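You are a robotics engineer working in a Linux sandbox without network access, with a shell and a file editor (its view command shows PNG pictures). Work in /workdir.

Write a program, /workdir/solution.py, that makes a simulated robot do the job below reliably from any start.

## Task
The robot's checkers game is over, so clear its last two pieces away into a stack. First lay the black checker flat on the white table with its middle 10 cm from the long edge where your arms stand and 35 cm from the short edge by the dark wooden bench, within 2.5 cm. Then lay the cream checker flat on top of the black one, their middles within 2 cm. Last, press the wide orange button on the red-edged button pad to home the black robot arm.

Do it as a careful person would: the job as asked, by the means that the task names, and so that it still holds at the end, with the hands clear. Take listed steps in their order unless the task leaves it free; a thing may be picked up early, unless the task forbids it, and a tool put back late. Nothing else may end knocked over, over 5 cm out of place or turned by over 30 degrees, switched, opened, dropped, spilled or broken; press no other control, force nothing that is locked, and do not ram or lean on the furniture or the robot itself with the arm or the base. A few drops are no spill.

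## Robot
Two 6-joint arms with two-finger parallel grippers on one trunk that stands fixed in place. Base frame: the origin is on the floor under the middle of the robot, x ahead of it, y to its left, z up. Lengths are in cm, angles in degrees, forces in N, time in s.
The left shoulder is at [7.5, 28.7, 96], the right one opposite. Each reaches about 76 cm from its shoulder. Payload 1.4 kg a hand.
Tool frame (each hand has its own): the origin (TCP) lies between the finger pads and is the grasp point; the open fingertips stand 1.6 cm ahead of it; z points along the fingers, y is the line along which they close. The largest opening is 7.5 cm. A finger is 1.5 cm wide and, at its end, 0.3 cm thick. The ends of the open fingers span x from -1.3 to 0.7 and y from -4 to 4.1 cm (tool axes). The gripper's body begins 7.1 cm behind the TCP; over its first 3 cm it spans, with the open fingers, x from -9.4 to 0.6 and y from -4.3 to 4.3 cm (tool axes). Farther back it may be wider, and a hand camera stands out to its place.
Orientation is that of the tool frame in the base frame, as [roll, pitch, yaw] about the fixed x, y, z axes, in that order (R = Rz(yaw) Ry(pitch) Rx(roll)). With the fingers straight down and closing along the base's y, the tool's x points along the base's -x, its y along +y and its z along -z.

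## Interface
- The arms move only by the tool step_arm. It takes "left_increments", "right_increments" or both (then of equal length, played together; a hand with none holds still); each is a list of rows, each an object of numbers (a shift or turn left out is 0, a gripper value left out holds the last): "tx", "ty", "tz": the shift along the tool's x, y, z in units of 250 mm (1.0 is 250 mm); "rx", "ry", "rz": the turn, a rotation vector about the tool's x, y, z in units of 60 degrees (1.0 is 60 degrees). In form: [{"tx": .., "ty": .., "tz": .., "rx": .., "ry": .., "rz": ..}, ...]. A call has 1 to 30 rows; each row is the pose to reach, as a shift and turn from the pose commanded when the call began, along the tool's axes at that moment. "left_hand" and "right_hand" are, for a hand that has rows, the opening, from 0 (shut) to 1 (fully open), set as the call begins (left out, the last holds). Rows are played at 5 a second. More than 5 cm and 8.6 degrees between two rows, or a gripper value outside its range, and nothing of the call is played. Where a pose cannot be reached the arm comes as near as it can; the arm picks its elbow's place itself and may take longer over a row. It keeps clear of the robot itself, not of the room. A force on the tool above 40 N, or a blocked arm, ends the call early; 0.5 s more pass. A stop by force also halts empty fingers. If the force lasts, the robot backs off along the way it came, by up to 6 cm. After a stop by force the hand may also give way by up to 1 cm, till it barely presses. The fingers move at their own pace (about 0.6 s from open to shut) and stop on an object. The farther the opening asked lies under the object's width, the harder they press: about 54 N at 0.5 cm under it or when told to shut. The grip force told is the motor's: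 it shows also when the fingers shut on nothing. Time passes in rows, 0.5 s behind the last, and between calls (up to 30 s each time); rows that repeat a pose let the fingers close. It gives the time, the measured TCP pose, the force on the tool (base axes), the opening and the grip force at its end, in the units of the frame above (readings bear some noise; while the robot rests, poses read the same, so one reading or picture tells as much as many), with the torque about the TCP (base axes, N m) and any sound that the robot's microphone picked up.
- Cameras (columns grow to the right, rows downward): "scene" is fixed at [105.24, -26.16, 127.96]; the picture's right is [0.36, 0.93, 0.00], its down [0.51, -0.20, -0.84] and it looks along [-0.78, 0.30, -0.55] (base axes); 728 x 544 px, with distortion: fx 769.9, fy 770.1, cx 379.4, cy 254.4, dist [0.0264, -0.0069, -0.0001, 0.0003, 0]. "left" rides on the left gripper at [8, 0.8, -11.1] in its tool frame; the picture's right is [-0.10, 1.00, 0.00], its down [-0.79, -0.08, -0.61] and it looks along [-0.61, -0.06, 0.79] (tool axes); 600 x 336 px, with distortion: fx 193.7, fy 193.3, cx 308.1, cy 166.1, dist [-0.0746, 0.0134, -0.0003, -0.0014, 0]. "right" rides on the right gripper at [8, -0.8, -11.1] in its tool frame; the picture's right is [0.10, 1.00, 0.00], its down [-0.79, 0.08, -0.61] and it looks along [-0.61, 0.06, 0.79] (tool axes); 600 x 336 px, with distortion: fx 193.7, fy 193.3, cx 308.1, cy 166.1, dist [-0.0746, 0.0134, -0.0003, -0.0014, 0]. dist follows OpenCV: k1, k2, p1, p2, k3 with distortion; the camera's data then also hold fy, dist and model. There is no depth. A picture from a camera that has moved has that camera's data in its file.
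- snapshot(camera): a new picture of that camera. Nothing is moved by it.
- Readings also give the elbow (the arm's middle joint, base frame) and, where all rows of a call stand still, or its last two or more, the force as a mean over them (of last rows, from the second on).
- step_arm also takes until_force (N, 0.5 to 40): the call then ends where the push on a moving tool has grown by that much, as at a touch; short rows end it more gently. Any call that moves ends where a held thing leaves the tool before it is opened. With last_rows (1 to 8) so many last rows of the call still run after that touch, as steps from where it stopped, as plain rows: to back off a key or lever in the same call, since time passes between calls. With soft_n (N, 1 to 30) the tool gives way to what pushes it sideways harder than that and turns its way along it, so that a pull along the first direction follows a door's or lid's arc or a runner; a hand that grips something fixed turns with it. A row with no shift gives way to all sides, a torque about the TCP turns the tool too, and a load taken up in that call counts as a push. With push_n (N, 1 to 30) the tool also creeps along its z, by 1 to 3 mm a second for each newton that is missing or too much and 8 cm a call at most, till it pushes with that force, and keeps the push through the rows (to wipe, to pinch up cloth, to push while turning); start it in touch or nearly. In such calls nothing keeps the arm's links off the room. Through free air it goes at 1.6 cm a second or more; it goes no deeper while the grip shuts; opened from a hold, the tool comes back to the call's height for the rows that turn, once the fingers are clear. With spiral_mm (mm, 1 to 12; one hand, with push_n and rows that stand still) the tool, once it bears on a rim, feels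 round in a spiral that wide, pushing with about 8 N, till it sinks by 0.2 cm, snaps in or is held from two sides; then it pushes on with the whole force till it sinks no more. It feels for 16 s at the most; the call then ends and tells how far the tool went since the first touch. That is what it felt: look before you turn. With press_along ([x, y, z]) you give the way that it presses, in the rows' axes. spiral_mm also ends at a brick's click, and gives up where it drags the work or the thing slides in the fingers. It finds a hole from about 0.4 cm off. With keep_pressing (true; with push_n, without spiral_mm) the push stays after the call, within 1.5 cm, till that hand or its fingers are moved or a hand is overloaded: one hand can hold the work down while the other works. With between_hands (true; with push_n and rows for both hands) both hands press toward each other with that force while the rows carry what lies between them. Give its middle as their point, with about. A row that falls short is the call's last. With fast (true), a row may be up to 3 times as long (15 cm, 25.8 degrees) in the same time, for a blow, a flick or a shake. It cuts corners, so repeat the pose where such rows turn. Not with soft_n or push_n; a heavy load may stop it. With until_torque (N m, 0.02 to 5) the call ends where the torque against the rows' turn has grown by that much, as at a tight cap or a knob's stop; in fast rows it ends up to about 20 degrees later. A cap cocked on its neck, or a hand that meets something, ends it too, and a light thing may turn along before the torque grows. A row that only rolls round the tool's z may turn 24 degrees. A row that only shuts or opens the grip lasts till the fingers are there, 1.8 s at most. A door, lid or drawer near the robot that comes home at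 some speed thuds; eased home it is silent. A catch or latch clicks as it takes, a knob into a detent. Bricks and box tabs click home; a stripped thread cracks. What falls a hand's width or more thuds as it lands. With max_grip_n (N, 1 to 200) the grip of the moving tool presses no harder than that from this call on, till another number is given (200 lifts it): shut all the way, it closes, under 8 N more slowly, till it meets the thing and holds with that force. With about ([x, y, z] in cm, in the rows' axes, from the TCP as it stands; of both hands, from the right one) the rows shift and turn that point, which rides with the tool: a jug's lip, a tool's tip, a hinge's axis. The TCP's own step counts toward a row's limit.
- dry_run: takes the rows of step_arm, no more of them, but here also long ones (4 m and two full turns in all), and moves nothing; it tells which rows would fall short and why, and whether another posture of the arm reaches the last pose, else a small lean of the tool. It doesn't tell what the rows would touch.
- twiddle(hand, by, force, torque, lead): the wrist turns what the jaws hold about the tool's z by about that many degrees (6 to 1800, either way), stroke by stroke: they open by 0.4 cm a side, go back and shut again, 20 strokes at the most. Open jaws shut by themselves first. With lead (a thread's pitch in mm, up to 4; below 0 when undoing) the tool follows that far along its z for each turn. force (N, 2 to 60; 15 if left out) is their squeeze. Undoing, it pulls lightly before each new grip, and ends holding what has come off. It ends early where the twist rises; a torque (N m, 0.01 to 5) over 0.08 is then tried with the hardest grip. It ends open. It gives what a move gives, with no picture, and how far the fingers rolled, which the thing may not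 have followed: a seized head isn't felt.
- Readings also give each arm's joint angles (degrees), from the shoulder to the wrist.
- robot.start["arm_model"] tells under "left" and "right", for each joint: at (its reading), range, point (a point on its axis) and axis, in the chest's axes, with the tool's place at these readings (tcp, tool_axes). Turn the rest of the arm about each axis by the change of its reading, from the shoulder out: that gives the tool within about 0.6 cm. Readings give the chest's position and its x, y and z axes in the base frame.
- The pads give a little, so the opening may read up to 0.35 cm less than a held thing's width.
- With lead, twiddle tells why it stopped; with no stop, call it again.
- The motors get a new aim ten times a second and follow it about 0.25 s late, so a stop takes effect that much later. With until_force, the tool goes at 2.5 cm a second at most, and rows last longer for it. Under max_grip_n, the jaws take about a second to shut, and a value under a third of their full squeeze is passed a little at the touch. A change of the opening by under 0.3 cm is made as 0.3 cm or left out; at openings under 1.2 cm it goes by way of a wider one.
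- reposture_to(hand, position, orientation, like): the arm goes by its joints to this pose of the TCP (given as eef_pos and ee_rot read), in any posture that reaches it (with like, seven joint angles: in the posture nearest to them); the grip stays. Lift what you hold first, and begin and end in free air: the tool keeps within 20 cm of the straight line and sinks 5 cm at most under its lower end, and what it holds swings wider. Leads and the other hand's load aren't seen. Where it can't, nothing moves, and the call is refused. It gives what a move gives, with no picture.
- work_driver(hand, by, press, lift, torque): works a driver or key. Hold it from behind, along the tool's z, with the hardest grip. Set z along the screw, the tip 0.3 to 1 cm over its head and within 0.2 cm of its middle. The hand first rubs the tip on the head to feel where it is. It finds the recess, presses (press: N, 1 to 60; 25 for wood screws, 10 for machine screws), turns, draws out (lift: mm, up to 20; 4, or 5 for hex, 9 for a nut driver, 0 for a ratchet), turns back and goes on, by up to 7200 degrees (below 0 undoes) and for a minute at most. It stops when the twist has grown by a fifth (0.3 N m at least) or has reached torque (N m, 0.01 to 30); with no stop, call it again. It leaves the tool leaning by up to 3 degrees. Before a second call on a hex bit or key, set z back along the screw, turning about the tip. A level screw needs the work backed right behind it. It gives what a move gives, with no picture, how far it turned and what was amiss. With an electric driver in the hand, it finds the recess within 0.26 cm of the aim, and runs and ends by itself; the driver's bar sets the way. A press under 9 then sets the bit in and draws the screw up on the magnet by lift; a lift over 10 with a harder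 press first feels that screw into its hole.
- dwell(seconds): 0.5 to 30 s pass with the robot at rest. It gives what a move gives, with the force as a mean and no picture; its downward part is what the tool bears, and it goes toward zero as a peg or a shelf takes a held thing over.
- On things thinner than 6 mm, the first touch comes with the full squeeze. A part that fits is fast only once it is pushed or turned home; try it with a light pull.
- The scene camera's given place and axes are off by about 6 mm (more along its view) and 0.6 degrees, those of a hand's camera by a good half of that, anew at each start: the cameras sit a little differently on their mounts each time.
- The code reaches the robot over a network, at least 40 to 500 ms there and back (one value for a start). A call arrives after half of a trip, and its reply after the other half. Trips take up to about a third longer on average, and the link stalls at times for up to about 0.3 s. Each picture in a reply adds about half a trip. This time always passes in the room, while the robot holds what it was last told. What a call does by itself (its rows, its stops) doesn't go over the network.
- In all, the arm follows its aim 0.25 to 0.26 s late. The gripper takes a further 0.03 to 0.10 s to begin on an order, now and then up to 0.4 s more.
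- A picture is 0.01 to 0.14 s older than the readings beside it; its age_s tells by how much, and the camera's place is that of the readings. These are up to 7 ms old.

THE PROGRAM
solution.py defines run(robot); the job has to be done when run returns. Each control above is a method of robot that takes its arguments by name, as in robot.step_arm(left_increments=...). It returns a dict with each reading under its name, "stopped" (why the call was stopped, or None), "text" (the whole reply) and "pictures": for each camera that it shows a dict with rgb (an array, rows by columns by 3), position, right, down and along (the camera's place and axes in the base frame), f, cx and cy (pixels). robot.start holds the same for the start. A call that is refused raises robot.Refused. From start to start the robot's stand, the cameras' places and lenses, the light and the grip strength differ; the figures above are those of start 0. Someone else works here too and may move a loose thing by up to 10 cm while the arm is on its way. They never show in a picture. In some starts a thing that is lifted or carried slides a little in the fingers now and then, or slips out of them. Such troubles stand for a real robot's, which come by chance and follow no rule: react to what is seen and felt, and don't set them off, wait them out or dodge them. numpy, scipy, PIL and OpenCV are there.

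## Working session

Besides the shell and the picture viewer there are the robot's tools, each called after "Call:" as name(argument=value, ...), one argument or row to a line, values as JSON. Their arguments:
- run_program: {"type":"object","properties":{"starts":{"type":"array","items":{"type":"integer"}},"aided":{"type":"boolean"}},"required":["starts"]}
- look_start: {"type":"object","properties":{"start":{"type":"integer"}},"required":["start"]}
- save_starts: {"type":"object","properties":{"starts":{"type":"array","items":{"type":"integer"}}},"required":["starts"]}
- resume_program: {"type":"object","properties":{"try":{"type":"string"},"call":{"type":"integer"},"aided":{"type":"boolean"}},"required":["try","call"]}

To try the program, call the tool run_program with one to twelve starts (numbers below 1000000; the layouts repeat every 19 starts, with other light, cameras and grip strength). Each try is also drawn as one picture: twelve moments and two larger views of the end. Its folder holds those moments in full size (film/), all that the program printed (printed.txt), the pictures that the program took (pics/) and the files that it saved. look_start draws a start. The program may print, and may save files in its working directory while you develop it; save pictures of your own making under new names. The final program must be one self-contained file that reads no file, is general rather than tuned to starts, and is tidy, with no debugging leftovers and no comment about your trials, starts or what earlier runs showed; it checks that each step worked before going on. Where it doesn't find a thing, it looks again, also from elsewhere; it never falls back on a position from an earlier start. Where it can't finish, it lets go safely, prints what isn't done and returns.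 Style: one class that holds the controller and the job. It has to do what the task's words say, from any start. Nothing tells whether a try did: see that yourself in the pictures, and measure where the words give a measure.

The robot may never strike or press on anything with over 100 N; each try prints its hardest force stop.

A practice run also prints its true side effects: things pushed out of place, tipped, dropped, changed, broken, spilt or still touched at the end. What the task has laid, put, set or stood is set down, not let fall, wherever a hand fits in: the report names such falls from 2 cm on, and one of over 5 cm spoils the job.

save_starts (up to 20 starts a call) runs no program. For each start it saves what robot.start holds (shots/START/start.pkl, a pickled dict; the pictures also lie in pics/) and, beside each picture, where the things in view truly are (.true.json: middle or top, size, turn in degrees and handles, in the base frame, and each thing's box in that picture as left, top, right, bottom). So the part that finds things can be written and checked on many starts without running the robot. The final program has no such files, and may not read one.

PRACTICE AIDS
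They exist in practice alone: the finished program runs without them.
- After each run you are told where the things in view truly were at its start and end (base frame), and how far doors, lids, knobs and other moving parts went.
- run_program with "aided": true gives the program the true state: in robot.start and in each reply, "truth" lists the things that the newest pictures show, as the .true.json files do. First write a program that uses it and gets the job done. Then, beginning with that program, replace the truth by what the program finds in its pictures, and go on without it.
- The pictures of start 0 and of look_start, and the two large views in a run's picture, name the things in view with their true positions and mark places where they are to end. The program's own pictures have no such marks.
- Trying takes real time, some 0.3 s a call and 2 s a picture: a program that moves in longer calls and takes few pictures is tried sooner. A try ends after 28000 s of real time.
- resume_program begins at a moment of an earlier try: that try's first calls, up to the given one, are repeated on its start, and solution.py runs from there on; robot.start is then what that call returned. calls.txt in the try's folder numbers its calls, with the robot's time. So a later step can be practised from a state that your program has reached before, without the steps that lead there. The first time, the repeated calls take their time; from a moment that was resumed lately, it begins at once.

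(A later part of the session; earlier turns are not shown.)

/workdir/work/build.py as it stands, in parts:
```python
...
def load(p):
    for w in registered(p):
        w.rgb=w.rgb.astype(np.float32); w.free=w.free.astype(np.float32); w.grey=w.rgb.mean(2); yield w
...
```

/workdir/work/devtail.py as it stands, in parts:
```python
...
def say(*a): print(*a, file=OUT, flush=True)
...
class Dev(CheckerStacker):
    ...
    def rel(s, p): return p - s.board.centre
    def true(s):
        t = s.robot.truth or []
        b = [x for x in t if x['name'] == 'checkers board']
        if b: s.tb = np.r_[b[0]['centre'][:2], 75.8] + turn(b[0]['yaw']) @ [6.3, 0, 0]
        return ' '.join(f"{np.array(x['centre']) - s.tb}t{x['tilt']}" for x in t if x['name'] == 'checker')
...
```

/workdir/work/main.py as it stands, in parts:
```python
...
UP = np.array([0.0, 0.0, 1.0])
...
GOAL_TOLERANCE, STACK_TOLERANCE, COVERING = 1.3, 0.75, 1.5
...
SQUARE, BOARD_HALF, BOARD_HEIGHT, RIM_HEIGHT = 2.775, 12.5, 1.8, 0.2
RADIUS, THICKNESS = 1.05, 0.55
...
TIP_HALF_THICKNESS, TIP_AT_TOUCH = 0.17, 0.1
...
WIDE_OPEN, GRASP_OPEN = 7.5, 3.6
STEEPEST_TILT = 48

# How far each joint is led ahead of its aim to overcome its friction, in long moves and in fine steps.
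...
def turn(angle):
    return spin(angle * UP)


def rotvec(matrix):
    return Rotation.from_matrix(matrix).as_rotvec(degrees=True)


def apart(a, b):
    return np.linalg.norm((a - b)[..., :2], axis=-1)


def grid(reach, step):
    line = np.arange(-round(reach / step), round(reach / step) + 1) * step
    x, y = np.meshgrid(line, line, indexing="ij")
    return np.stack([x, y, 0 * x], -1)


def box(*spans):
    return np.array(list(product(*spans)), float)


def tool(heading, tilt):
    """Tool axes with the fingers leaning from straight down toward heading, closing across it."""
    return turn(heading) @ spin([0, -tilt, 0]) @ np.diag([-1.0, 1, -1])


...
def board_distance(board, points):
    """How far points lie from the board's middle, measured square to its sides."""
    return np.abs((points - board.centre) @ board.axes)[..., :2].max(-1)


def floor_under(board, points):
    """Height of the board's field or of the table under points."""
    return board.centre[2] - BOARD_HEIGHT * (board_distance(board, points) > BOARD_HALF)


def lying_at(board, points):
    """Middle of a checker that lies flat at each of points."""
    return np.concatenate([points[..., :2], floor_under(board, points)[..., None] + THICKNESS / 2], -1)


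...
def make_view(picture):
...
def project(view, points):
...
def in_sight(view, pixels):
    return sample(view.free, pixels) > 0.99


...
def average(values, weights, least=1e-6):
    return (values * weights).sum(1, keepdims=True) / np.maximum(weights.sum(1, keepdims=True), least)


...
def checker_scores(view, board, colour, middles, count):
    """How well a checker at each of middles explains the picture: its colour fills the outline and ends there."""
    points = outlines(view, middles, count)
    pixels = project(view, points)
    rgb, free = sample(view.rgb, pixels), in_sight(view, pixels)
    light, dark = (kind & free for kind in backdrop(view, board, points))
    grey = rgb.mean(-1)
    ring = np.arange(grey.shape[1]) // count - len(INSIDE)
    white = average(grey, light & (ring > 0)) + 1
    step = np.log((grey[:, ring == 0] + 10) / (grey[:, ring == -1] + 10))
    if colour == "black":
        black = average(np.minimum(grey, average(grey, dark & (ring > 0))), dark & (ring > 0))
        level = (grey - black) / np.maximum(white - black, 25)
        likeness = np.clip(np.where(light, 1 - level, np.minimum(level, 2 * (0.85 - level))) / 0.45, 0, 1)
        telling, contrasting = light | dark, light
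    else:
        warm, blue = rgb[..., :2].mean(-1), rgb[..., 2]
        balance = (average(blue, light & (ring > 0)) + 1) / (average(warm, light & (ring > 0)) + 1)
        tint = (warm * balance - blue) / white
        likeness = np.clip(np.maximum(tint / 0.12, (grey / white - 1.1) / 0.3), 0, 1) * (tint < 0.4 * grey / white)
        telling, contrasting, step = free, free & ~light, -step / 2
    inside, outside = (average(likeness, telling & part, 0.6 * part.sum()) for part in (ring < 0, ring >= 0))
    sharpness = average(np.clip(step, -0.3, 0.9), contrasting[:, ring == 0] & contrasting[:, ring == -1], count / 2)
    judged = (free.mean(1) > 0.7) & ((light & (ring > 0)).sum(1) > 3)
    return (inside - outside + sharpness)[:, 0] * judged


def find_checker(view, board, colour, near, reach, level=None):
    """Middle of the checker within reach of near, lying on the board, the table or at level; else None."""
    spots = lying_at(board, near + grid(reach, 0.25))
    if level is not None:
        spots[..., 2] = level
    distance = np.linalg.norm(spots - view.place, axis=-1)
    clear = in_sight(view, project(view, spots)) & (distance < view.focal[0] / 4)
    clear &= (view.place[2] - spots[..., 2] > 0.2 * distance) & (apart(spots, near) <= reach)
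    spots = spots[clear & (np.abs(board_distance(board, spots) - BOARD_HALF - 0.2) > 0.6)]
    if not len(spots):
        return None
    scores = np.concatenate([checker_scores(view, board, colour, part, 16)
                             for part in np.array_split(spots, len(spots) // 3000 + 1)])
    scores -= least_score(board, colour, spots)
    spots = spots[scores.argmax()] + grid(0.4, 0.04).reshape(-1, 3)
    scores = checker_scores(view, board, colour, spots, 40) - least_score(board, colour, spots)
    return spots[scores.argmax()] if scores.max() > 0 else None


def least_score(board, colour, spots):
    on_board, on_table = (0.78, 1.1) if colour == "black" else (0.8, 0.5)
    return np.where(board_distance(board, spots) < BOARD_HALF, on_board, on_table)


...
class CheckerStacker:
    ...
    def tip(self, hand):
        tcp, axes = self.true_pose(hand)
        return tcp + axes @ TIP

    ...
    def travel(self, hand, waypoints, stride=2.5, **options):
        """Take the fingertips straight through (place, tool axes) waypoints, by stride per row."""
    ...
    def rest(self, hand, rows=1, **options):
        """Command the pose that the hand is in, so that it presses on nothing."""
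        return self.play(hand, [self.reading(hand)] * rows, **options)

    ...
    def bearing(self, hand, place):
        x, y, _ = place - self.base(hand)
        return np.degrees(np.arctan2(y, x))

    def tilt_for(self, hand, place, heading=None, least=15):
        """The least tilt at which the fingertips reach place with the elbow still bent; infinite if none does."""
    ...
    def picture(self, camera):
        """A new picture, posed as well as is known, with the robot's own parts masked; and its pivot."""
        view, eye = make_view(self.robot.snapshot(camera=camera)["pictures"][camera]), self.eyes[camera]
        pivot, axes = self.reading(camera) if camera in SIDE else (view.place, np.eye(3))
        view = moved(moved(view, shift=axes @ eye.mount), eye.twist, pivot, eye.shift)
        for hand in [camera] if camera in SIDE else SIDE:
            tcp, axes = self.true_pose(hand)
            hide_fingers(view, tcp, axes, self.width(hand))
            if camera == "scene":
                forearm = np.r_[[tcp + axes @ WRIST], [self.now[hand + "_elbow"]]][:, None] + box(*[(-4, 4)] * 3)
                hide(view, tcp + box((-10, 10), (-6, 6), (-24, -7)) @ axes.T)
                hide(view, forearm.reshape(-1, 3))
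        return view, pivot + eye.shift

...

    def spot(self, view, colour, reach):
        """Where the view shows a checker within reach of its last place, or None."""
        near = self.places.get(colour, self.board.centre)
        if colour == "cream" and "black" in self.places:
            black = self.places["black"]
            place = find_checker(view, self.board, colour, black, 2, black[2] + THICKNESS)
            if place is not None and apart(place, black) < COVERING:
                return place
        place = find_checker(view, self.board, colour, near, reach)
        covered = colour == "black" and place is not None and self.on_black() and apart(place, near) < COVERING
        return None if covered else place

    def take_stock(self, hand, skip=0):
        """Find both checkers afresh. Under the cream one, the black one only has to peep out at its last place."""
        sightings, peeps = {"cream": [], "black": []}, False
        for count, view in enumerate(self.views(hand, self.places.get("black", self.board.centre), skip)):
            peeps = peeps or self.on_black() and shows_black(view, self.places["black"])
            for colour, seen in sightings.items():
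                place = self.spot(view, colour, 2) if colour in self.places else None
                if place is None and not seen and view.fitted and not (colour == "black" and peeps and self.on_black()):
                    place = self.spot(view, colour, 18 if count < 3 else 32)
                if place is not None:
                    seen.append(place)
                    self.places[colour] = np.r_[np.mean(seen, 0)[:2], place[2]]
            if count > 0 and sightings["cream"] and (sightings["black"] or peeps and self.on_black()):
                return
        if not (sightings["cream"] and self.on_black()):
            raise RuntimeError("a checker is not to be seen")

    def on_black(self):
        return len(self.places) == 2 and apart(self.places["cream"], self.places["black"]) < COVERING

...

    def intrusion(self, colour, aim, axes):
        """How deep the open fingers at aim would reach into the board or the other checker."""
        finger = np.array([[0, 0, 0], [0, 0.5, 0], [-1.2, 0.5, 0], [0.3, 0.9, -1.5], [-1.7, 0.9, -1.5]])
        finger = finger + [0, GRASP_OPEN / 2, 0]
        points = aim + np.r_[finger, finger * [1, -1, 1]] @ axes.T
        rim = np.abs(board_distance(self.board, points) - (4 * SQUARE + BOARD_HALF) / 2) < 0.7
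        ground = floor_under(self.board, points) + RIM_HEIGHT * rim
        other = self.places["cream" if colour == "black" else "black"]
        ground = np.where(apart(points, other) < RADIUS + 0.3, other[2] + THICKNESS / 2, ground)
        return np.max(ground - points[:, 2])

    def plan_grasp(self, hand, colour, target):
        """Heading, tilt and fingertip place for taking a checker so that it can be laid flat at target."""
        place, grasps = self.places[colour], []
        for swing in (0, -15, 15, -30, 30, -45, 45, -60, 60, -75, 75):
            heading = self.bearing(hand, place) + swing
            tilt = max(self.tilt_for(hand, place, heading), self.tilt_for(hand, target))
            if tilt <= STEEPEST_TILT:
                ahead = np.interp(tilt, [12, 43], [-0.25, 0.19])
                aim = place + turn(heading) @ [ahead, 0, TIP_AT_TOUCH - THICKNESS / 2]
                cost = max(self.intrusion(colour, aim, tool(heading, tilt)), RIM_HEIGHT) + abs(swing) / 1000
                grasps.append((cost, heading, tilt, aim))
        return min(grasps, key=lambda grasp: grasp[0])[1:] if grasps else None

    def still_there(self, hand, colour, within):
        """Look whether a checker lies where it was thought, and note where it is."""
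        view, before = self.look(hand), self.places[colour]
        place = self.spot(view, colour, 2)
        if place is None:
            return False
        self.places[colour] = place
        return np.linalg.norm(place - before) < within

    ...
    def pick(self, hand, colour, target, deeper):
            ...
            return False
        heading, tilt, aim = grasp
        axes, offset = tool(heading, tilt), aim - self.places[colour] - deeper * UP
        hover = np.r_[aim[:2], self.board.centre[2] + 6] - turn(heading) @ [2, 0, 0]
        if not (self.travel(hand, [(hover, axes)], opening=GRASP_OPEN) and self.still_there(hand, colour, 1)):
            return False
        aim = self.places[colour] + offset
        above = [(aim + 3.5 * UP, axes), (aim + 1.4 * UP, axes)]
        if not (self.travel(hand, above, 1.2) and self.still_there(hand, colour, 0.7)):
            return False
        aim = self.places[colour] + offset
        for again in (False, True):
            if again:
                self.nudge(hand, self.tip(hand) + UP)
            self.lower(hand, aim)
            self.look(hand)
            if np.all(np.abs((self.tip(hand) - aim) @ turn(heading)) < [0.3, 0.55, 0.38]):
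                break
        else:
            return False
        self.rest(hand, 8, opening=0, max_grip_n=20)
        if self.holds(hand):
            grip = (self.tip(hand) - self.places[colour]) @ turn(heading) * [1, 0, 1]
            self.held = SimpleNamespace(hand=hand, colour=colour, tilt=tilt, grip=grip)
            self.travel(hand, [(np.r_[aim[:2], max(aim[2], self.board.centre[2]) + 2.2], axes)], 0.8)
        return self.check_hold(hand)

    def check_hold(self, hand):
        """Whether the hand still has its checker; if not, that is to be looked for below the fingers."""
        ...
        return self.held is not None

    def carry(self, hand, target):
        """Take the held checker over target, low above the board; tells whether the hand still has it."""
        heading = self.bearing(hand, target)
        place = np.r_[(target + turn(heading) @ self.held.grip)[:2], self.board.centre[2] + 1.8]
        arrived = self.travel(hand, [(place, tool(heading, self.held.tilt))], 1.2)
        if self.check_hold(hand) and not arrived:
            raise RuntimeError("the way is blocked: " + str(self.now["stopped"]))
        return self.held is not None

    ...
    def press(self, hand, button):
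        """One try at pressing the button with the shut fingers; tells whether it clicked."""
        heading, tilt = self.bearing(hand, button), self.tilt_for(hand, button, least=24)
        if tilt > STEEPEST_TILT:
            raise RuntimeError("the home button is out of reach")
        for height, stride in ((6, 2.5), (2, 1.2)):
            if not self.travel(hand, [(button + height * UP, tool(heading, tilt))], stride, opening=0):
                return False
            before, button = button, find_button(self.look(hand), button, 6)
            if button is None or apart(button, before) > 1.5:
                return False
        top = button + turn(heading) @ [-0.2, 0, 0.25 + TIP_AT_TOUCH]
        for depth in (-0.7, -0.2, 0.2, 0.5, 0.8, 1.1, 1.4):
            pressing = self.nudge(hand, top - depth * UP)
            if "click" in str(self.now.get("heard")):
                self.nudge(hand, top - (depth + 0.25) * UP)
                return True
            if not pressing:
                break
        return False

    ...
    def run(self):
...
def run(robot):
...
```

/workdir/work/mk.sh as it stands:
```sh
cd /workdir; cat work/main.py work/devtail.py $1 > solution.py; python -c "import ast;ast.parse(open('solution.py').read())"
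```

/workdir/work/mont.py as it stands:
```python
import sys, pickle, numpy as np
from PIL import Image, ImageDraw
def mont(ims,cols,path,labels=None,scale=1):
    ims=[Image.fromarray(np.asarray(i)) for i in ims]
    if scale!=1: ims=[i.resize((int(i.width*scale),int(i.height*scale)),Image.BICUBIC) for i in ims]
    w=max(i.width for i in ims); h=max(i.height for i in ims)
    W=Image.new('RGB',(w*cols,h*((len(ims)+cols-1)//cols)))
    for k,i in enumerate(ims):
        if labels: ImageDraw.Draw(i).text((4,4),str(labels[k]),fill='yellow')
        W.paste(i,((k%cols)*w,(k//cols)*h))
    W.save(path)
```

```bash
cd /workdir && python - <<'E'
import pickle,numpy as np,sys
sys.path.insert(0,'work')
from main import *
from mont import mont
np.set_printoptions(precision=2,suppress=True,linewidth=200)
log=pickle.load(open('runs/012_start105/log.pkl','rb'))
for i in range(99,116):
    tag,r=log[i]
    b=[(x['centre'],x['yaw'],x['tilt']) for x in r.get('truth',[]) if x['name']=='checkers board']
    if tag=='snap': print(i,'snap',b)
    else: print(i,tag[:25],round(r['time'],1),r['left_eef_pos'],r['left_ee_rot'],r['left_force'],r['left_ft_torque'],b,r.get('heard'))
ims=[list(log[i][1]['pictures'].values())[0]['rgb'] for i in (99,103,107,115)]
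mont(ims,2,'/tmp/m.png',[99,103,107,115])
E
ls runs/012_start105/film
```

```text
99 snap [([60.0, -5.6, 75.0], 0.0, 0)]
100 nudge<nudge<lower 184.1 [61.58, -5.15, 76.88] [-177.5, 41.8, 149.7] [-1.5, 1.0, 1.4] [0.0, 0.07, -0.01] [([60.0, -5.6, 75.0], 0.0, 0)] None
101 nudge<nudge<lower 185.4 [61.63, -5.17, 76.7] [-177.5, 42.0, 149.8] [-3.6, 2.6, 2.0] [-0.01, 0.01, -0.03] [([60.0, -5.6, 75.0], 0.0, 0)] None
102 rest<rest<lower 186.8 [61.65, -5.24, 76.81] [-177.5, 41.8, 149.7] [9.6, -5.8, -2.5] [0.05, 0.08, -0.01] [([60.0, -5.6, 75.0], 0.0, 0)] None
103 snap [([60.0, -5.6, 75.0], 0.0, 0)]
104 rest<rest<pick 190.3 [61.65, -5.29, 76.77] [-177.4, 41.8, 149.7] [-0.5, 0.9, -0.2] [0.01, 0.02, -0.03] [([60.0, -5.4, 75.0], 0.0, 0)] None
105 travel<pick<pick 192.1 [61.64, -5.2, 77.83] [-177.3, 41.0, 150.0] [8.6, -6.1, -2.5] [0.07, 0.08, -0.02] [([60.0, -5.4, 75.0], 0.0, 0)] None
106 travel<carry<carry 197.1 [59.75, 15.77, 78.03] [-179.0, 41.0, 166.2] [5.4, -1.8, -2.0] [-0.01, 0.04, 0.04] [([59.0, -1.2, 75.0], -5.0, 0)] None
107 snap [([59.0, -1.2, 75.0], -5.0, 0)]
108 travel<set_down<bring 199.9 [59.69, 15.7, 76.22] [-179.2, 41.1, 166.4] [0.5, 0.3, 1.2] [0.01, 0.05, -0.03] [([59.0, -1.2, 75.0], -5.0, 0)] None
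109 nudge<nudge<lower 201.5 [59.73, 15.77, 75.5] [-179.2, 41.2, 166.5] [-1.8, 0.0, 1.8] [0.0, 0.06, -0.01] [([59.0, -1.2, 75.0], -5.0, 0)] None
110 nudge<nudge<lower 202.9 [59.73, 15.74, 75.04] [-179.2, 41.2, 166.4] [-1.6, 0.3, 2.8] [0.02, 0.07, -0.01] [([59.0, -1.2, 75.0], -5.0, 0)] None
111 rest<rest<lower 204.1 [59.69, 15.65, 75.07] [-179.2, 41.2, 166.3] [2.1, 0.0, -0.6] [0.01, 0.03, -0.01] [([59.0, -1.2, 75.0], -5.0, 0)] None
112 rest<rest<set_down 205.6 [59.68, 15.66, 75.05] [-179.2, 41.2, 166.3] [1.0, -0.2, 0.3] [-0.02, 0.03, 0.01] [([59.0, -1.2, 75.0], -5.0, 0)] None
113 travel<withdraw<bring 208.2 [55.77, 16.75, 82.81] [-179.1, 41.2, 166.3] [4.3, -1.5, -1.6] [0.02, -0.02, 0.03] [([59.0, -1.2, 75.0], -5.0, 0)] None
114 snap [([59.0, -1.2, 75.0], -5.0, 0)]
115 snap [([59.0, -1.2, 75.0], -5.0, 0)]
00_0s.png
01_20s.png
02_37s.png
03_59s.png
04_81s.png
05_101s.png
06_120s.png
07_146s.png
08_184s.png
09_221s.png
10_246s.png
11_287s.png
```

View /tmp/m.png

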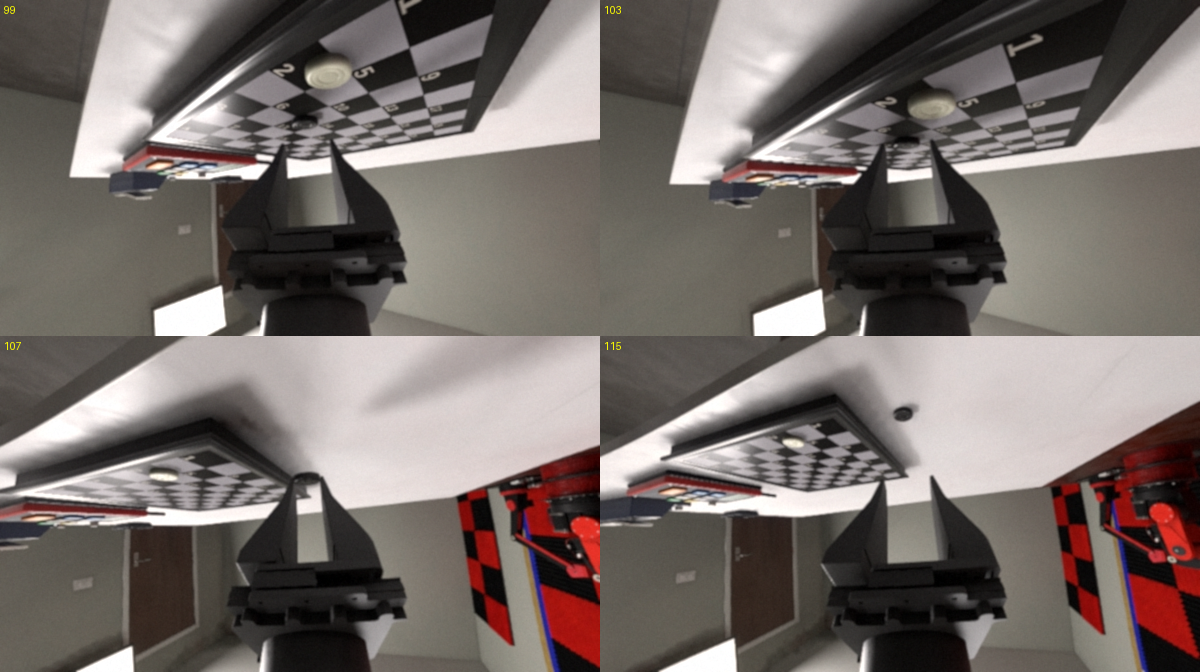

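```bash
cd /workdir && cat > work/t23.py <<'E'
import pickle,sys,glob,os,numpy as np
sys.path.insert(0,'work')
import main
from main import *
from mont import mont
from multiprocessing import Pool
np.set_printoptions(precision=2,suppress=True,linewidth=200)
def views(run):
    log=pickle.load(open(run+'/log.pkl','rb')); tb=None; last=None
    for i,(tag,r) in enumerate(log):
        t=r.get('truth') or []
        b=[x for x in t if x['name']=='checkers board']
        if b: tb=np.r_[b[0]['centre'][:2],75.8]+turn(b[0]['yaw'])@[6.3,0,0]; yaw=b[0]['yaw']
        cs=[np.r_[x['centre'],x['tilt']] for x in t if x['name']=='checker']
        if last is None and len(cs)==2: last=sorted(cs,key=lambda c:c[1])
        elif last and len(cs)==2:
            d=lambda a,b:np.linalg.norm((a-b)[:3])
            if min(d(cs[0],last[0]),d(cs[1],last[1]))+.01*(d(cs[0],last[0])+d(cs[1],last[1]))>min(d(cs[1],last[0]),d(cs[0],last[1]))+.01*(d(cs[1],last[0])+d(cs[0],last[1])): cs=cs[::-1]
            if apart(cs[0][:3],cs[1][:3])<1.5: cs=sorted(cs,key=lambda c:c[2])
            last=cs
        elif last and len(cs)==1:
            k=int(np.linalg.norm((cs[0]-last[1])[:3])<np.linalg.norm((cs[0]-last[0])[:3])); last[k]=cs[0]
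        if tag!='snap' or 'posed' not in r or r['posed'][2] is None or tb is None or not last: continue
        if not r.get('fitted',False) and run<'runs/012': 
            if '011_start103' in run and i>85: continue
        c=list(r['pictures'])[0]
        place,axes,(bc,ba),free=r['posed']
        v=make_view(r['pictures'][c]); v.free=free.astype(np.float32); v.place=place; v.axes=axes; v.fitted=r.get('fitted',True)
        v.i=i; v.cam=c; v.tag=r['tag']; v.board=SimpleNamespace(centre=bc,axes=ba); v.run=run
        R=turn(rotvec(ba)[2]-yaw) if abs(rotvec(ba)[2]-yaw)>1.5 else np.eye(3)
        v.truth={k:bc+R@(p[:3]-tb) for k,p in zip(('black','cream'),last)}; v.tilt={k:p[3] for k,p in zip(('black','cream'),last)}
        yield v
def crop(v,p,r=20,s=4):
    x,y=np.round(project(v,p)).astype(int)
    im=np.pad(v.rgb,((r,r),(r,r),(0,0)))
    x=np.clip(x,0,v.rgb.shape[1]-1);y=np.clip(y,0,v.rgb.shape[0]-1)
    return cv2.resize(im[y:y+2*r,x:x+2*r].astype(np.uint8),None,fx=s,fy=s,interpolation=cv2.INTER_CUBIC)
def best(v,colour,spots):
    distance=np.linalg.norm(spots-v.place,axis=-1)
    clear=in_sight(v,project(v,spots[None]))[0]&(distance<v.focal[0]/4)&(v.place[2]-spots[...,2]>0.2*distance)&(np.abs(board_distance(v.board,spots)-BOARD_HALF-0.2)>0.6)
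    spots=spots[clear]
    if not len(spots): return None
    s=np.concatenate([checker_scores(v,v.board,colour,p,16) for p in np.array_split(spots,len(spots)//3000+1)])
    spots=spots[s.argmax()]+grid(.4,.04).reshape(-1,3); s=checker_scores(v,v.board,colour,spots,40)
    return s.max(),spots[s.argmax()]
def one(run):
    out=[]
    for v in views(run):
        stock='take_stock' in v.tag or v.tag.startswith('views')
        for colour in COL:
            t=v.truth[colour]; o=v.truth['black' if colour=='cream' else 'cream']
            h=t[2]-floor_under(v.board,t); on=board_distance(v.board,t)<12.5
            covered=colour=='black' and apart(t,o)<1.5
            held='pick' in v.tag and 'still' not in v.tag
            if h<1.0 and v.tilt[colour]==0 and not covered and not held and not v.tag.startswith('bring'):
                b=best(v,colour,t+grid(.5,.25).reshape(-1,3))
                if b and b[0]!=0: out.append(dict(kind='true',colour=colour,on='board' if on else 'stack' if h>.6 else 'table',score=b[0],err=apart(b[1],t),cam=v.cam,id=f'{run[5:8]}.{run[14:]}.{v.i}',im=crop(v,t),dist=np.linalg.norm(t-v.place),fitted=v.fitted))
            if stock and v.fitted:
                sp=lying_at(v.board,v.board.centre+[-5,8,0]+grid(30,.25).reshape(-1,3)); sp=sp[apart(sp,t)>1.8]
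                onb=board_distance(v.board,sp)<12.5
                for name,m in (('board',onb),('table',~onb)):
                    b=best(v,colour,sp[m])
                    if b: out.append(dict(kind='false',colour=colour,on=name,score=b[0],err=apart(b[1],o),cam=v.cam,id=f'{run[5:8]}.{run[14:]}.{v.i}',im=crop(v,b[1]),at=b[1]-v.board.centre))
    return out
if __name__=='__main__':
    COL=sys.argv[1].split(','); runs=[r for g in sys.argv[2:] for r in sorted(glob.glob('runs/'+g)) if os.path.getsize(r+'/out.txt')>1000]
    with Pool(2) as P: res=sum(P.map(one,runs,1),[])
    ims=[];lab=[]
    for colour in COL:
        for on in ('board','table','stack'):
            for kind in ('true','false'):
                rs=sorted([r for r in res if (r['colour'],r['on'],r['kind'])==(colour,on,kind)],key=lambda r:r['score']*(1 if kind=='true' else -1))
                if not rs: continue
                sc=np.array([r['score'] for r in rs])
                print(colour,on,kind,len(rs),'worst',sc[:8],'p10/25/50',sc[[len(sc)//10,len(sc)//4,len(sc)//2]],'err p90 %.2f'%np.percentile([r['err'] for r in rs],90) if kind=='true' else [tuple(r['at'][:2].round().astype(int).tolist()) for r in rs[:6]])
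                for r in (rs+[rs[-1]]*10)[:10]: ims.append(r['im']); lab.append(f"{r['id']} {r['score']:.2f}")
    mont(ims,10,'/tmp/m.png',lab)
E
time python work/t23.py cream '01[012]_*'
```

```text
multiprocessing.pool.RemoteTraceback: 
"""
Traceback (most recent call last):
  File "/workdir/work/t23.py", line 62, in one
    b=best(v,colour,sp[m])
  File "/workdir/work/t23.py", line 40, in best
    clear=in_sight(v,project(v,spots[None]))[0]&(distance<v.focal[0]/4)&(v.place[2]-spots[...,2]>0.2*distance)&(np.abs(board_distance(v.board,spots)-BOARD_HALF-0.2)>0.6)
          ~~~~~~~~^^^^^^^^^^^^^^^^^^^^^^^^^^
  File "/workdir/work/main.py", line 137, in in_sight
    return sample(view.free, pixels) > 0.99
           ~~~~~~^^^^^^^^^^^^^^^^^^^
  File "/workdir/work/main.py", line 133, in sample
    return cv2.remap(image, pixels.astype(np.float32), None, cv2.INTER_LINEAR)
           ~~~~~~~~~^^^^^^^^^^^^^^^^^^^^^^^^^^^^^^^^^^^^^^^^^^^^^^^^^^^^^^^^^^
cv2.error: OpenCV(4.12.0) /io/opencv/modules/imgproc/src/imgwarp.cpp:1713: error: (-215:Assertion failed) dst.cols < SHRT_MAX && dst.rows < SHRT_MAX && src.cols < SHRT_MAX && src.rows < SHRT_MAX in function 'remap'

"""

The above exception was the direct cause of the following exception:

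Traceback (most recent call last):
  File "/workdir/work/t23.py", line 67, in <module>
    with Pool(2) as P: res=sum(P.map(one,runs,1),[])
                               ~~~~~^^^^^^^^^^^^
cv2.error: OpenCV(4.12.0) /io/opencv/modules/imgproc/src/imgwarp.cpp:1713: error: (-215:Assertion failed) dst.cols < SHRT_MAX && dst.rows < SHRT_MAX && src.cols < SHRT_MAX && src.rows < SHRT_MAX in function 'remap'


real	0m4.965s
user	0m8.067s
sys	0m1.072s
```

View /tmp/m.png

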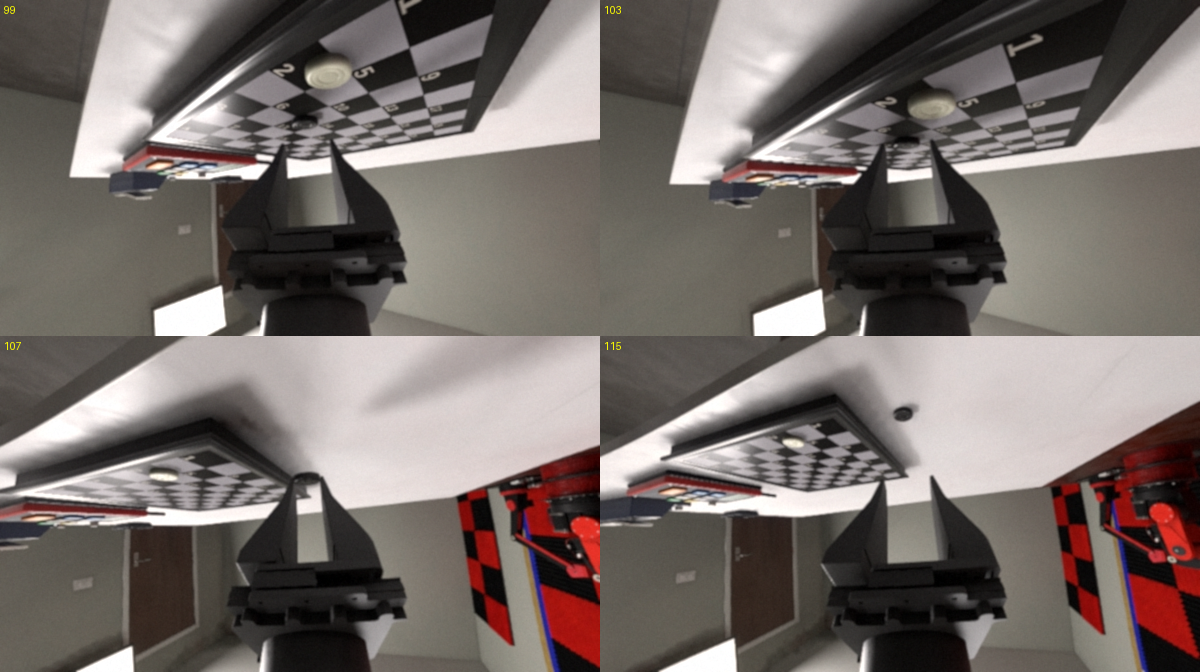

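```bash
cd /workdir && sed -i 's/clear=in_sight(v,project(v,spots\[None\]))\[0\]&/clear=np.concatenate([in_sight(v,project(v,p[None]))[0] for p in np.array_split(spots,len(spots)\/\/20000+1)])\&/' work/t23.py && export OMP_NUM_THREADS=1 OPENBLAS_NUM_THREADS=1 && time python work/t23.py cream '01[012]_*' 2>&1 | tail -12
```

```text
cream board true 145 worst [0.54 0.79 0.82 0.89 0.9  0.92 0.93 0.94] p10/25/50 [0.97 1.09 1.23] err p90 0.28
cream board false 178 worst [1.06 1.03 1.02 0.96 0.94 0.93 0.93 0.92] p10/25/50 [0.74 0.56 0.5 ] [(1, 7), (-6, -1), (1, 8), (3, 4), (2, 7), (-1, -1)]
cream table true 81 worst [0.2  0.24 0.39 0.46 0.48 0.48 0.52 0.52] p10/25/50 [0.54 0.66 0.75] err p90 0.21
cream table false 183 worst [0.9  0.89 0.89 0.87 0.87 0.82 0.79 0.78] p10/25/50 [0.76 0.71 0.6 ] [(4, -14), (4, -14), (4, -14), (4, -14), (4, -14), (-15, 10)]
cream stack true 85 worst [0.2  0.21 0.27 0.32 0.32 0.4  0.42 0.44] p10/25/50 [0.44 0.55 0.65] err p90 0.30
real	2m47.845s
user	4m37.909s
sys	0m24.977s
```

View /tmp/m.png

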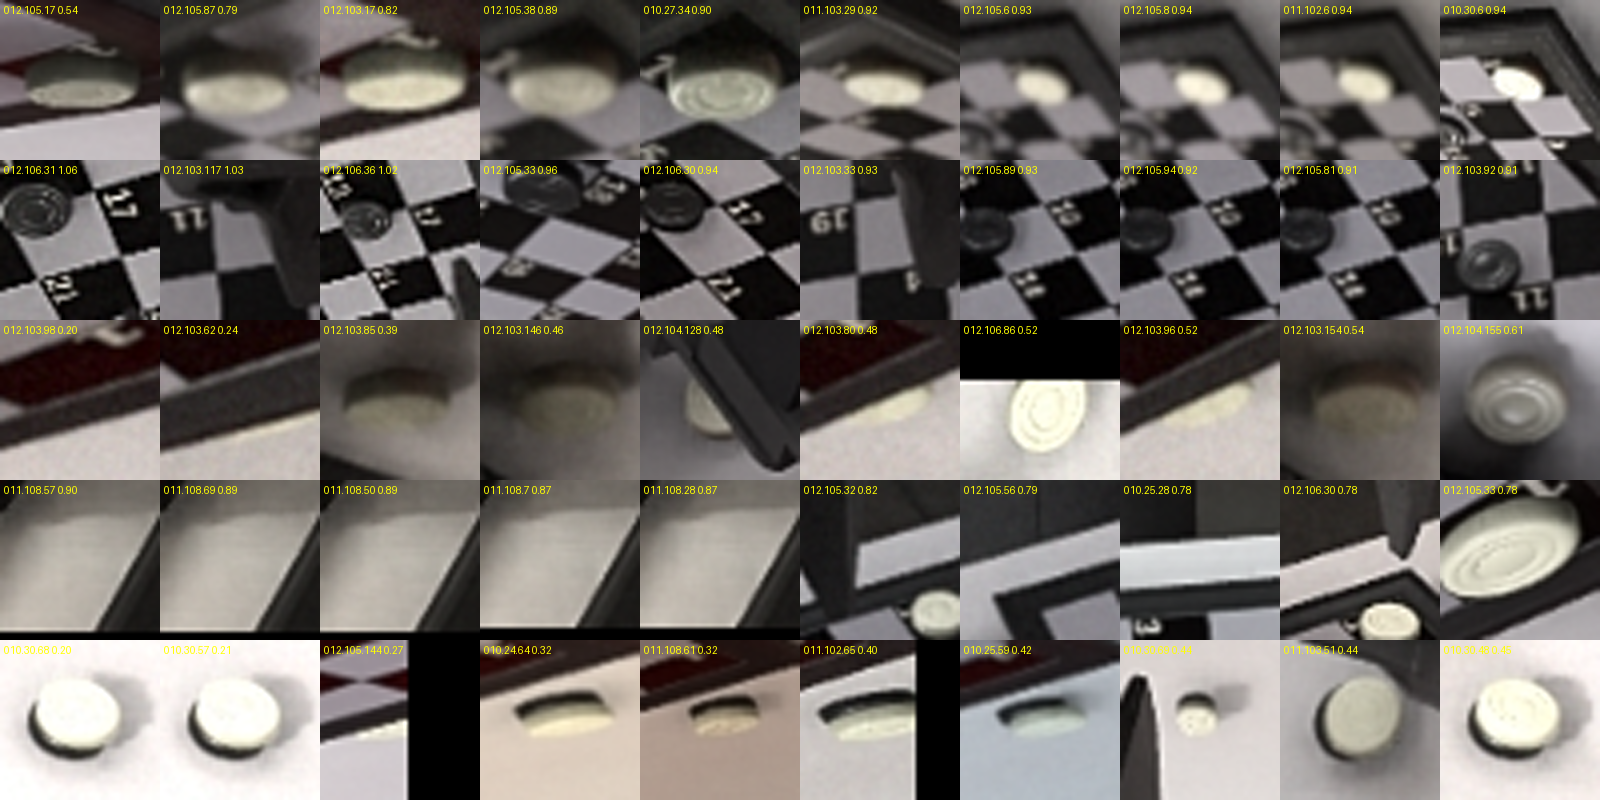

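```bash
cd /workdir && sed -i 's/grid(30,.25).reshape(-1,3)); sp=/grid(26,.4).reshape(-1,3)); sp=/' work/t23.py && python - <<'E'
s=open('/workdir/work/main.py').read()
a=s.index("        warm, blue = rgb[..., :2].mean(-1), rgb[..., 2]"); b=s.index("        telling, contrasting, step = free")
s=s[:a]+'''        lit = light & (ring > 0) & (grey > white - 2)
        warm, blue = rgb[..., :2].mean(-1), rgb[..., 2]
        balance = (average(blue, lit) + 1) / (average(warm, lit) + 1)
        tint = (warm * balance - blue) / np.maximum(grey, 0.45 * white)
        glare = (grey / (average(grey, lit) + 1) - 1.1) / 0.3
        likeness = np.clip(np.maximum(tint / 0.11, glare), 0, 1) * (tint < 0.4) * (grey > 0.2 * white)
'''+s[b:]
open('/workdir/work/main.py','w').write(s)
E
export OMP_NUM_THREADS=1 OPENBLAS_NUM_THREADS=1 && time python work/t23.py cream '01[012]_*' 2>&1 | tail -12
```

```text
cream board true 145 worst [0.8  0.8  0.83 0.85 0.85 0.85 0.86 0.86] p10/25/50 [0.94 1.05 1.2 ] err p90 0.26
cream board false 178 worst [0.73 0.63 0.62 0.62 0.61 0.61 0.61 0.61] p10/25/50 [0.58 0.54 0.45] [(-7, 4), (1, 3), (1, -8), (6, -8), (1, 3), (9, 6)]
cream table true 81 worst [0.29 0.31 0.5  0.55 0.58 0.6  0.6  0.64] p10/25/50 [0.64 0.72 0.77] err p90 0.29
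cream table false 183 worst [0.68 0.67 0.66 0.64 0.64 0.63 0.62 0.62] p10/25/50 [0.53 0.44 0.33] [(-8, -18), (-8, -18), (-8, -18), (-8, -18), (-23, 2), (-9, -18)]
cream stack true 85 worst [0.21 0.21 0.34 0.35 0.47 0.47 0.49 0.5 ] p10/25/50 [0.5  0.57 0.68] err p90 0.45
real	1m3.266s
user	1m46.273s
sys	0m9.487s
```

View /tmp/m.png

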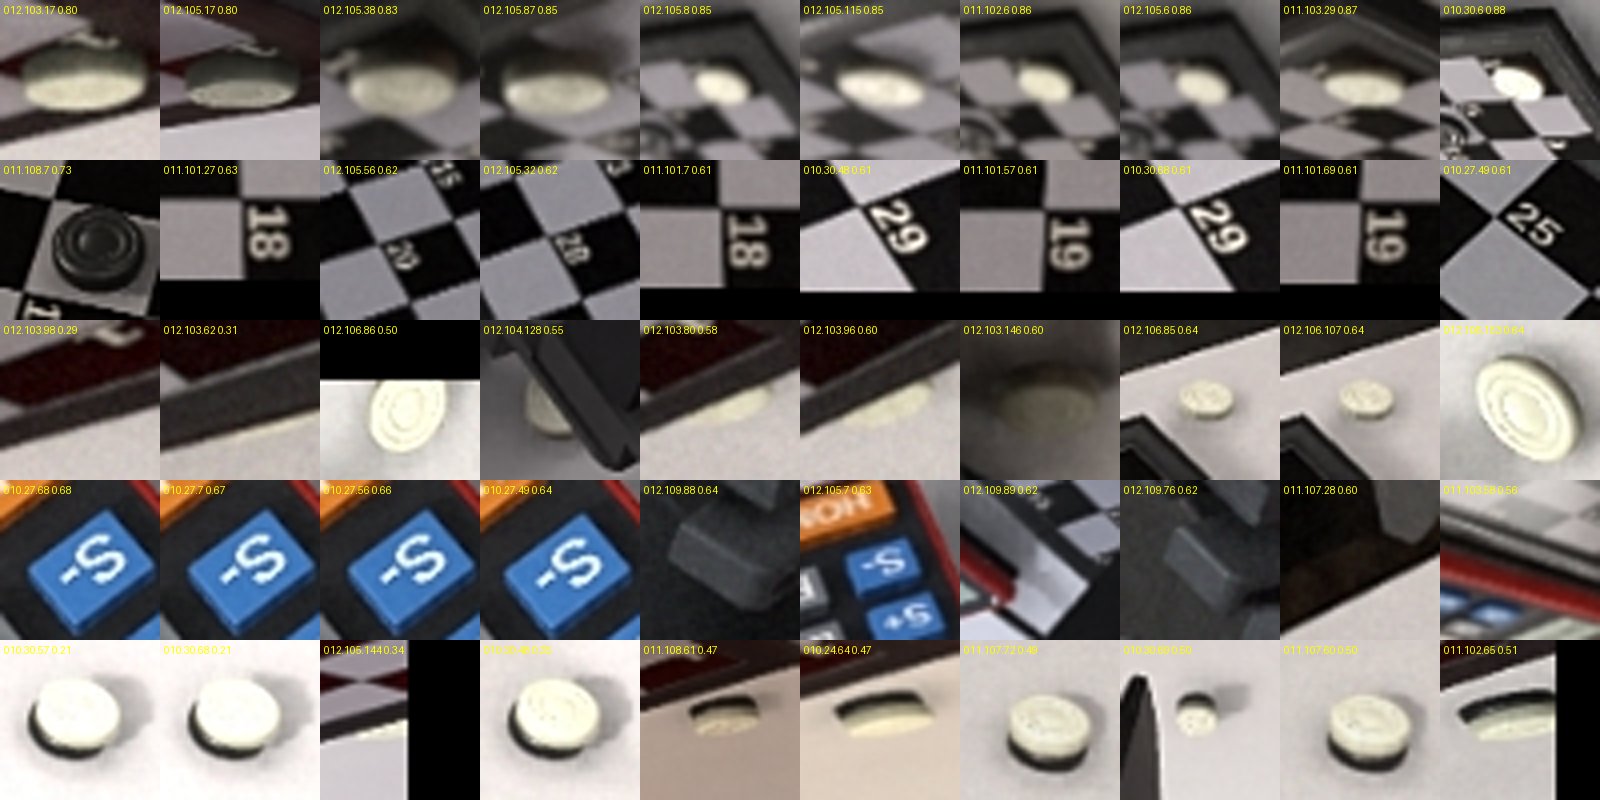

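```bash
cd /workdir && python - <<'E'
s=open('/workdir/work/main.py').read()
s=s.replace("likeness = np.clip(np.maximum(tint / 0.11, glare), 0, 1) * (tint < 0.4) * (grey > 0.2 * white)","likeness = np.clip(np.maximum(tint / 0.11, glare), 0, 1) * (np.abs(tint - 0.19) < 0.21) * (grey > 0.36 * white)")
open('/workdir/work/main.py','w').write(s)
E
export OMP_NUM_THREADS=1 OPENBLAS_NUM_THREADS=1 && python work/t23.py cream '01[012]_*' 2>&1 | tail -12; python work/t23.py black '01[012]_*' 2>&1 | tail -12
```

```text
cream board true 145 worst [0.84 0.89 0.95 0.96 0.98 0.99 0.99 1.  ] p10/25/50 [1.05 1.13 1.29] err p90 0.31
cream board false 178 worst [0.68 0.6  0.6  0.58 0.58 0.58 0.58 0.58] p10/25/50 [0.56 0.53 0.45] [(-7, 4), (-4, -5), (-2, 9), (-7, 4), (-10, 2), (6, -8)]
cream table true 81 worst [0.13 0.22 0.5  0.55 0.55 0.58 0.59 0.64] p10/25/50 [0.64 0.72 0.77] err p90 0.30
cream table false 183 worst [0.7  0.63 0.56 0.56 0.55 0.55 0.55 0.55] p10/25/50 [0.47 0.43 0.33] [(-18, 32), (3, -15), (-18, 29), (-7, -18), (5, -14), (5, -14)]
cream stack true 85 worst [0.19 0.19 0.28 0.38 0.5  0.51 0.52 0.53] p10/25/50 [0.53 0.59 0.7 ] err p90 0.35
black board true 147 worst [0.15 0.62 0.63 0.66 0.72 0.75 0.76 0.77] p10/25/50 [0.82 1.14 1.41] err p90 0.18
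black board false 178 worst [0.97 0.75 0.75 0.75 0.74 0.74 0.74 0.73] p10/25/50 [0.7  0.54 0.45] [(-5, -4), (-10, -9), (-10, -9), (-4, 7), (-10, -9), (-10, -9)]
black table true 85 worst [0.53 0.97 0.99 1.05 1.2  1.23 1.25 1.32] p10/25/50 [1.33 1.53 1.71] err p90 0.24
black table false 183 worst [1.27 1.22 1.13 1.08 1.05 0.99 0.98 0.97] p10/25/50 [0.88 0.84 0.71] [(-10, 22), (-16, 18), (-11, 22), (-15, 18), (-13, -8), (-16, -8)]
```

View /tmp/m.png

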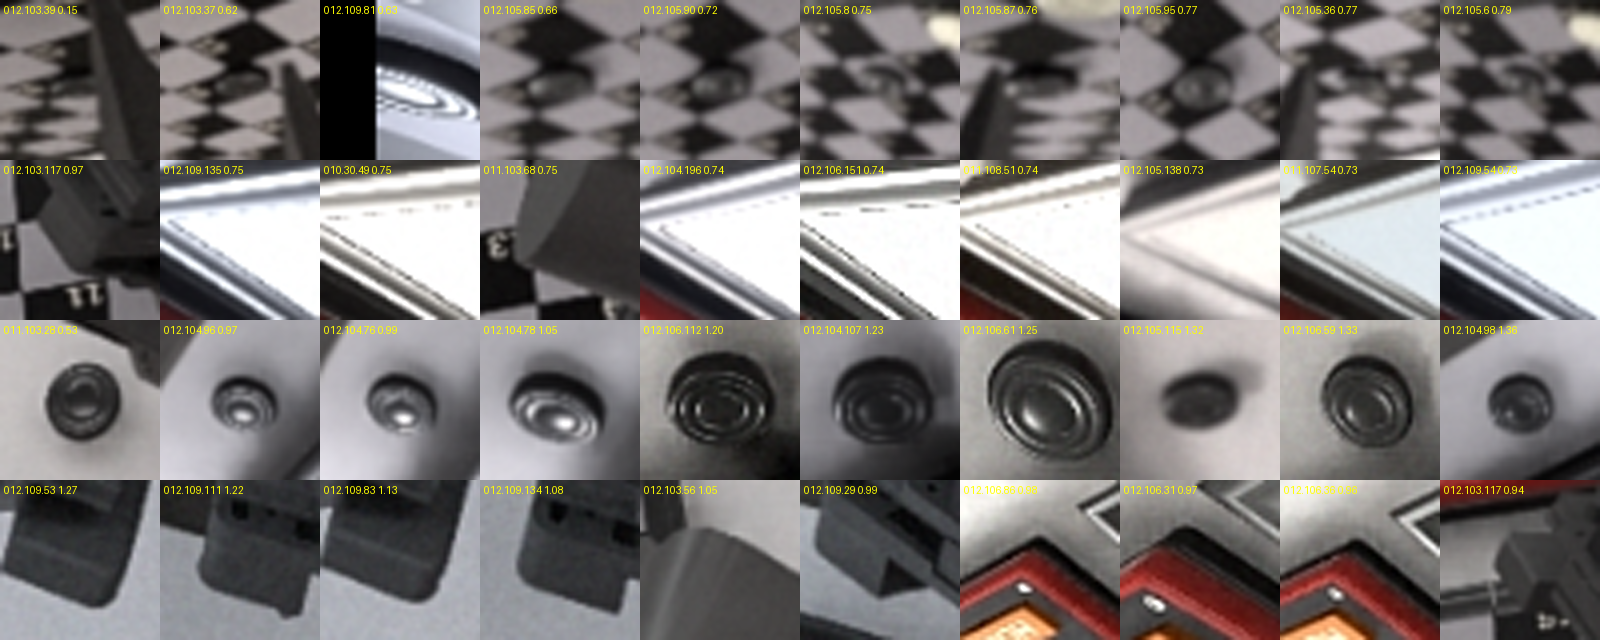

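```bash
cd /workdir && python - <<'E'
s=open('/workdir/work/main.py').read()
def rep(a,b):
    global s
    assert s.count(a)==1,(s.count(a),a)
    s=s.replace(a,b)
rep("        telling, contrasting = light | dark, light\n","        telling, contrasting = (light | dark) & (black < 0.85 * white), light\n")
rep("box((-10, 10), (-6, 6), (-24, -7))","box((-11, 12), (-7, 7), (-24, -6.5))")
rep("box(*[(-4, 4)] * 3)","box(*[(-5, 5)] * 3)")
rep("    scores -= least_score(board, colour, spots)\n","    scores -= least_score(board, colour, spots, reach)\n")
rep("40) - least_score(board, colour, spots)","40) - least_score(board, colour, spots, reach)")
rep('''def least_score(board, colour, spots):
    on_board, on_table = (0.78, 1.1) if colour == "black" else (0.8, 0.5)
    return np.where(board_distance(board, spots) < BOARD_HALF, on_board, on_table)
''','''def least_score(board, colour, spots, reach):
    """The score that a checker has to reach; less will do where one is expected."""
    on_board, on_table = (0.76, 1.1) if colour == "black" else (0.78, 0.58)
    return np.where(board_distance(board, spots) < BOARD_HALF, on_board, on_table) * (0.78 if reach < 3 else 1)
''')
a=s.index("    def spot(self, view, colour, reach):"); b=s.index("    def take_stock(")
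s=s[:a]+'''    def spot(self, view, colour, reach):
        """Where the view shows a checker within reach of its last place, or None. A covered one does not count."""
        place = find_checker(view, self.board, colour, self.places.get(colour, self.board.centre), reach)
        black = self.places.get("black")
        at_black = place is not None and black is not None and apart(place, black) < COVERING
        if colour == "black":
            return None if at_black and self.on_black() else place
        if at_black or self.on_black():
            on_top = find_checker(view, self.board, colour, black, 2, black[2] + THICKNESS)
            if on_top is not None and apart(on_top, black) < COVERING:
                return on_top
        return place

'''+s[b:]
a=s.index("    def intrusion("); b=s.index("    def still_there(")
s=s[:a]+'''    def intrusion(self, colour, aim, axes):
        """How deep the open fingers or the camera would reach into the board or the other checker near aim."""
        finger = np.array([[0, 0, 0], [0, 0.5, 0], [-1.2, 0.5, 0], [0.3, 0.9, -1.5], [-1.7, 0.9, -1.5]])
        finger = finger + [0, GRASP_OPEN / 2, 0]
        hand = np.r_[finger, finger * [1, -1, 1], box([9.2], (-2.5, 2.5), [-11.3])]
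        points = aim + hand @ axes.T + grid(0.4, 0.4).reshape(-1, 1, 3)
        rim = np.abs(board_distance(self.board, points) - (4 * SQUARE + BOARD_HALF) / 2) < 0.7
        ground = floor_under(self.board, points) + RIM_HEIGHT * rim
        other = self.places["cream" if colour == "black" else "black"]
        ground = np.where(apart(points, other) < RADIUS, other[2] + THICKNESS / 2, ground)
        return np.maximum((ground - points[..., 2]).max(1), RIM_HEIGHT).mean()

    def plan_grasp(self, hand, colour, target):
        """Heading, tilt and fingertip place for taking a checker so that it can be laid flat at target."""
        place, grasps = self.places[colour], []
        for swing in range(-90, 91, 15):
            heading = self.bearing(hand, place) + swing
            tilt = max(self.tilt_for(hand, place, heading), self.tilt_for(hand, target))
            if tilt <= STEEPEST_TILT:
                ahead = np.interp(tilt, [12, 43], [-0.25, 0.19])
                aim = place + turn(heading) @ [ahead, 0, TIP_AT_TOUCH - THICKNESS / 2]
                cost = self.intrusion(colour, aim, tool(heading, tilt)) + abs(swing) / 1000
                grasps.append((cost, heading, tilt, aim))
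        return min(grasps, key=lambda grasp: grasp[0])[1:] if grasps else None

'''+s[b:]
rep('''        if not (self.travel(hand, above, 1.2) and self.still_there(hand, colour, 0.7)):''','''        if not (self.travel(hand, above, 1.2) and (self.still_there(hand, colour, 0.7) or deeper)):''')
rep('''            self.travel(hand, [(np.r_[aim[:2], max(aim[2], self.board.centre[2]) + 2.2], axes)], 0.8)
        return self.check_hold(hand)
''','''        for extra in (0, 0.6, 1.2):
            if self.check_hold(hand) and self.tip(hand)[2] < self.board.centre[2] + CARRY_HEIGHT - 0.8:
                self.travel(hand, [(np.r_[aim[:2], self.board.centre[2] + CARRY_HEIGHT + extra], axes)], 0.8)
        return self.check_hold(hand)
''')
rep("[:2], self.board.centre[2] + 1.8]","[:2], self.board.centre[2] + CARRY_HEIGHT]")
rep("STEEPEST_TILT = 48\n","STEEPEST_TILT, CARRY_HEIGHT = 48, 3.0\n")
rep("top - (depth + 0.25) * UP","top - (depth + 0.5) * UP")
open('/workdir/work/main.py','w').write(s)
E
cat > work/job_drop.py <<'E'
class Drop(Dev):
    drops = None
    def carry(s, h, t):
        if s.drops is None:
            s.drops = {'black': 0, 'cream': 0}; s.rng = np.random.default_rng(int(s.robot.start['pictures']['scene']['rgb'].sum()))
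        c = s.held.colour
        if s.drops[c] < 1:
            s.drops[c] += 1
            a = s.tip(h); want = s.rng.uniform(10.8, 14.0)
            pts = [a + f * (t - a) for f in np.linspace(0, 1, 100)]
            q = min(pts, key=lambda p: abs(board_distance(s.board, p) - want))
            super().carry(h, lying_at(s.board, q))
            if s.held:
                s.rest(h, 3, opening=2.6); s.rest(h, 5, opening=0)
                say('DROP', c, s.rel(q)[:2], s.true())
            return s.check_hold(h)
        return super().carry(h, t)
def JOB(p): Drop(p).run()
E
bash work/mk.sh work/job_drop.py
```

```text
(no output)
```

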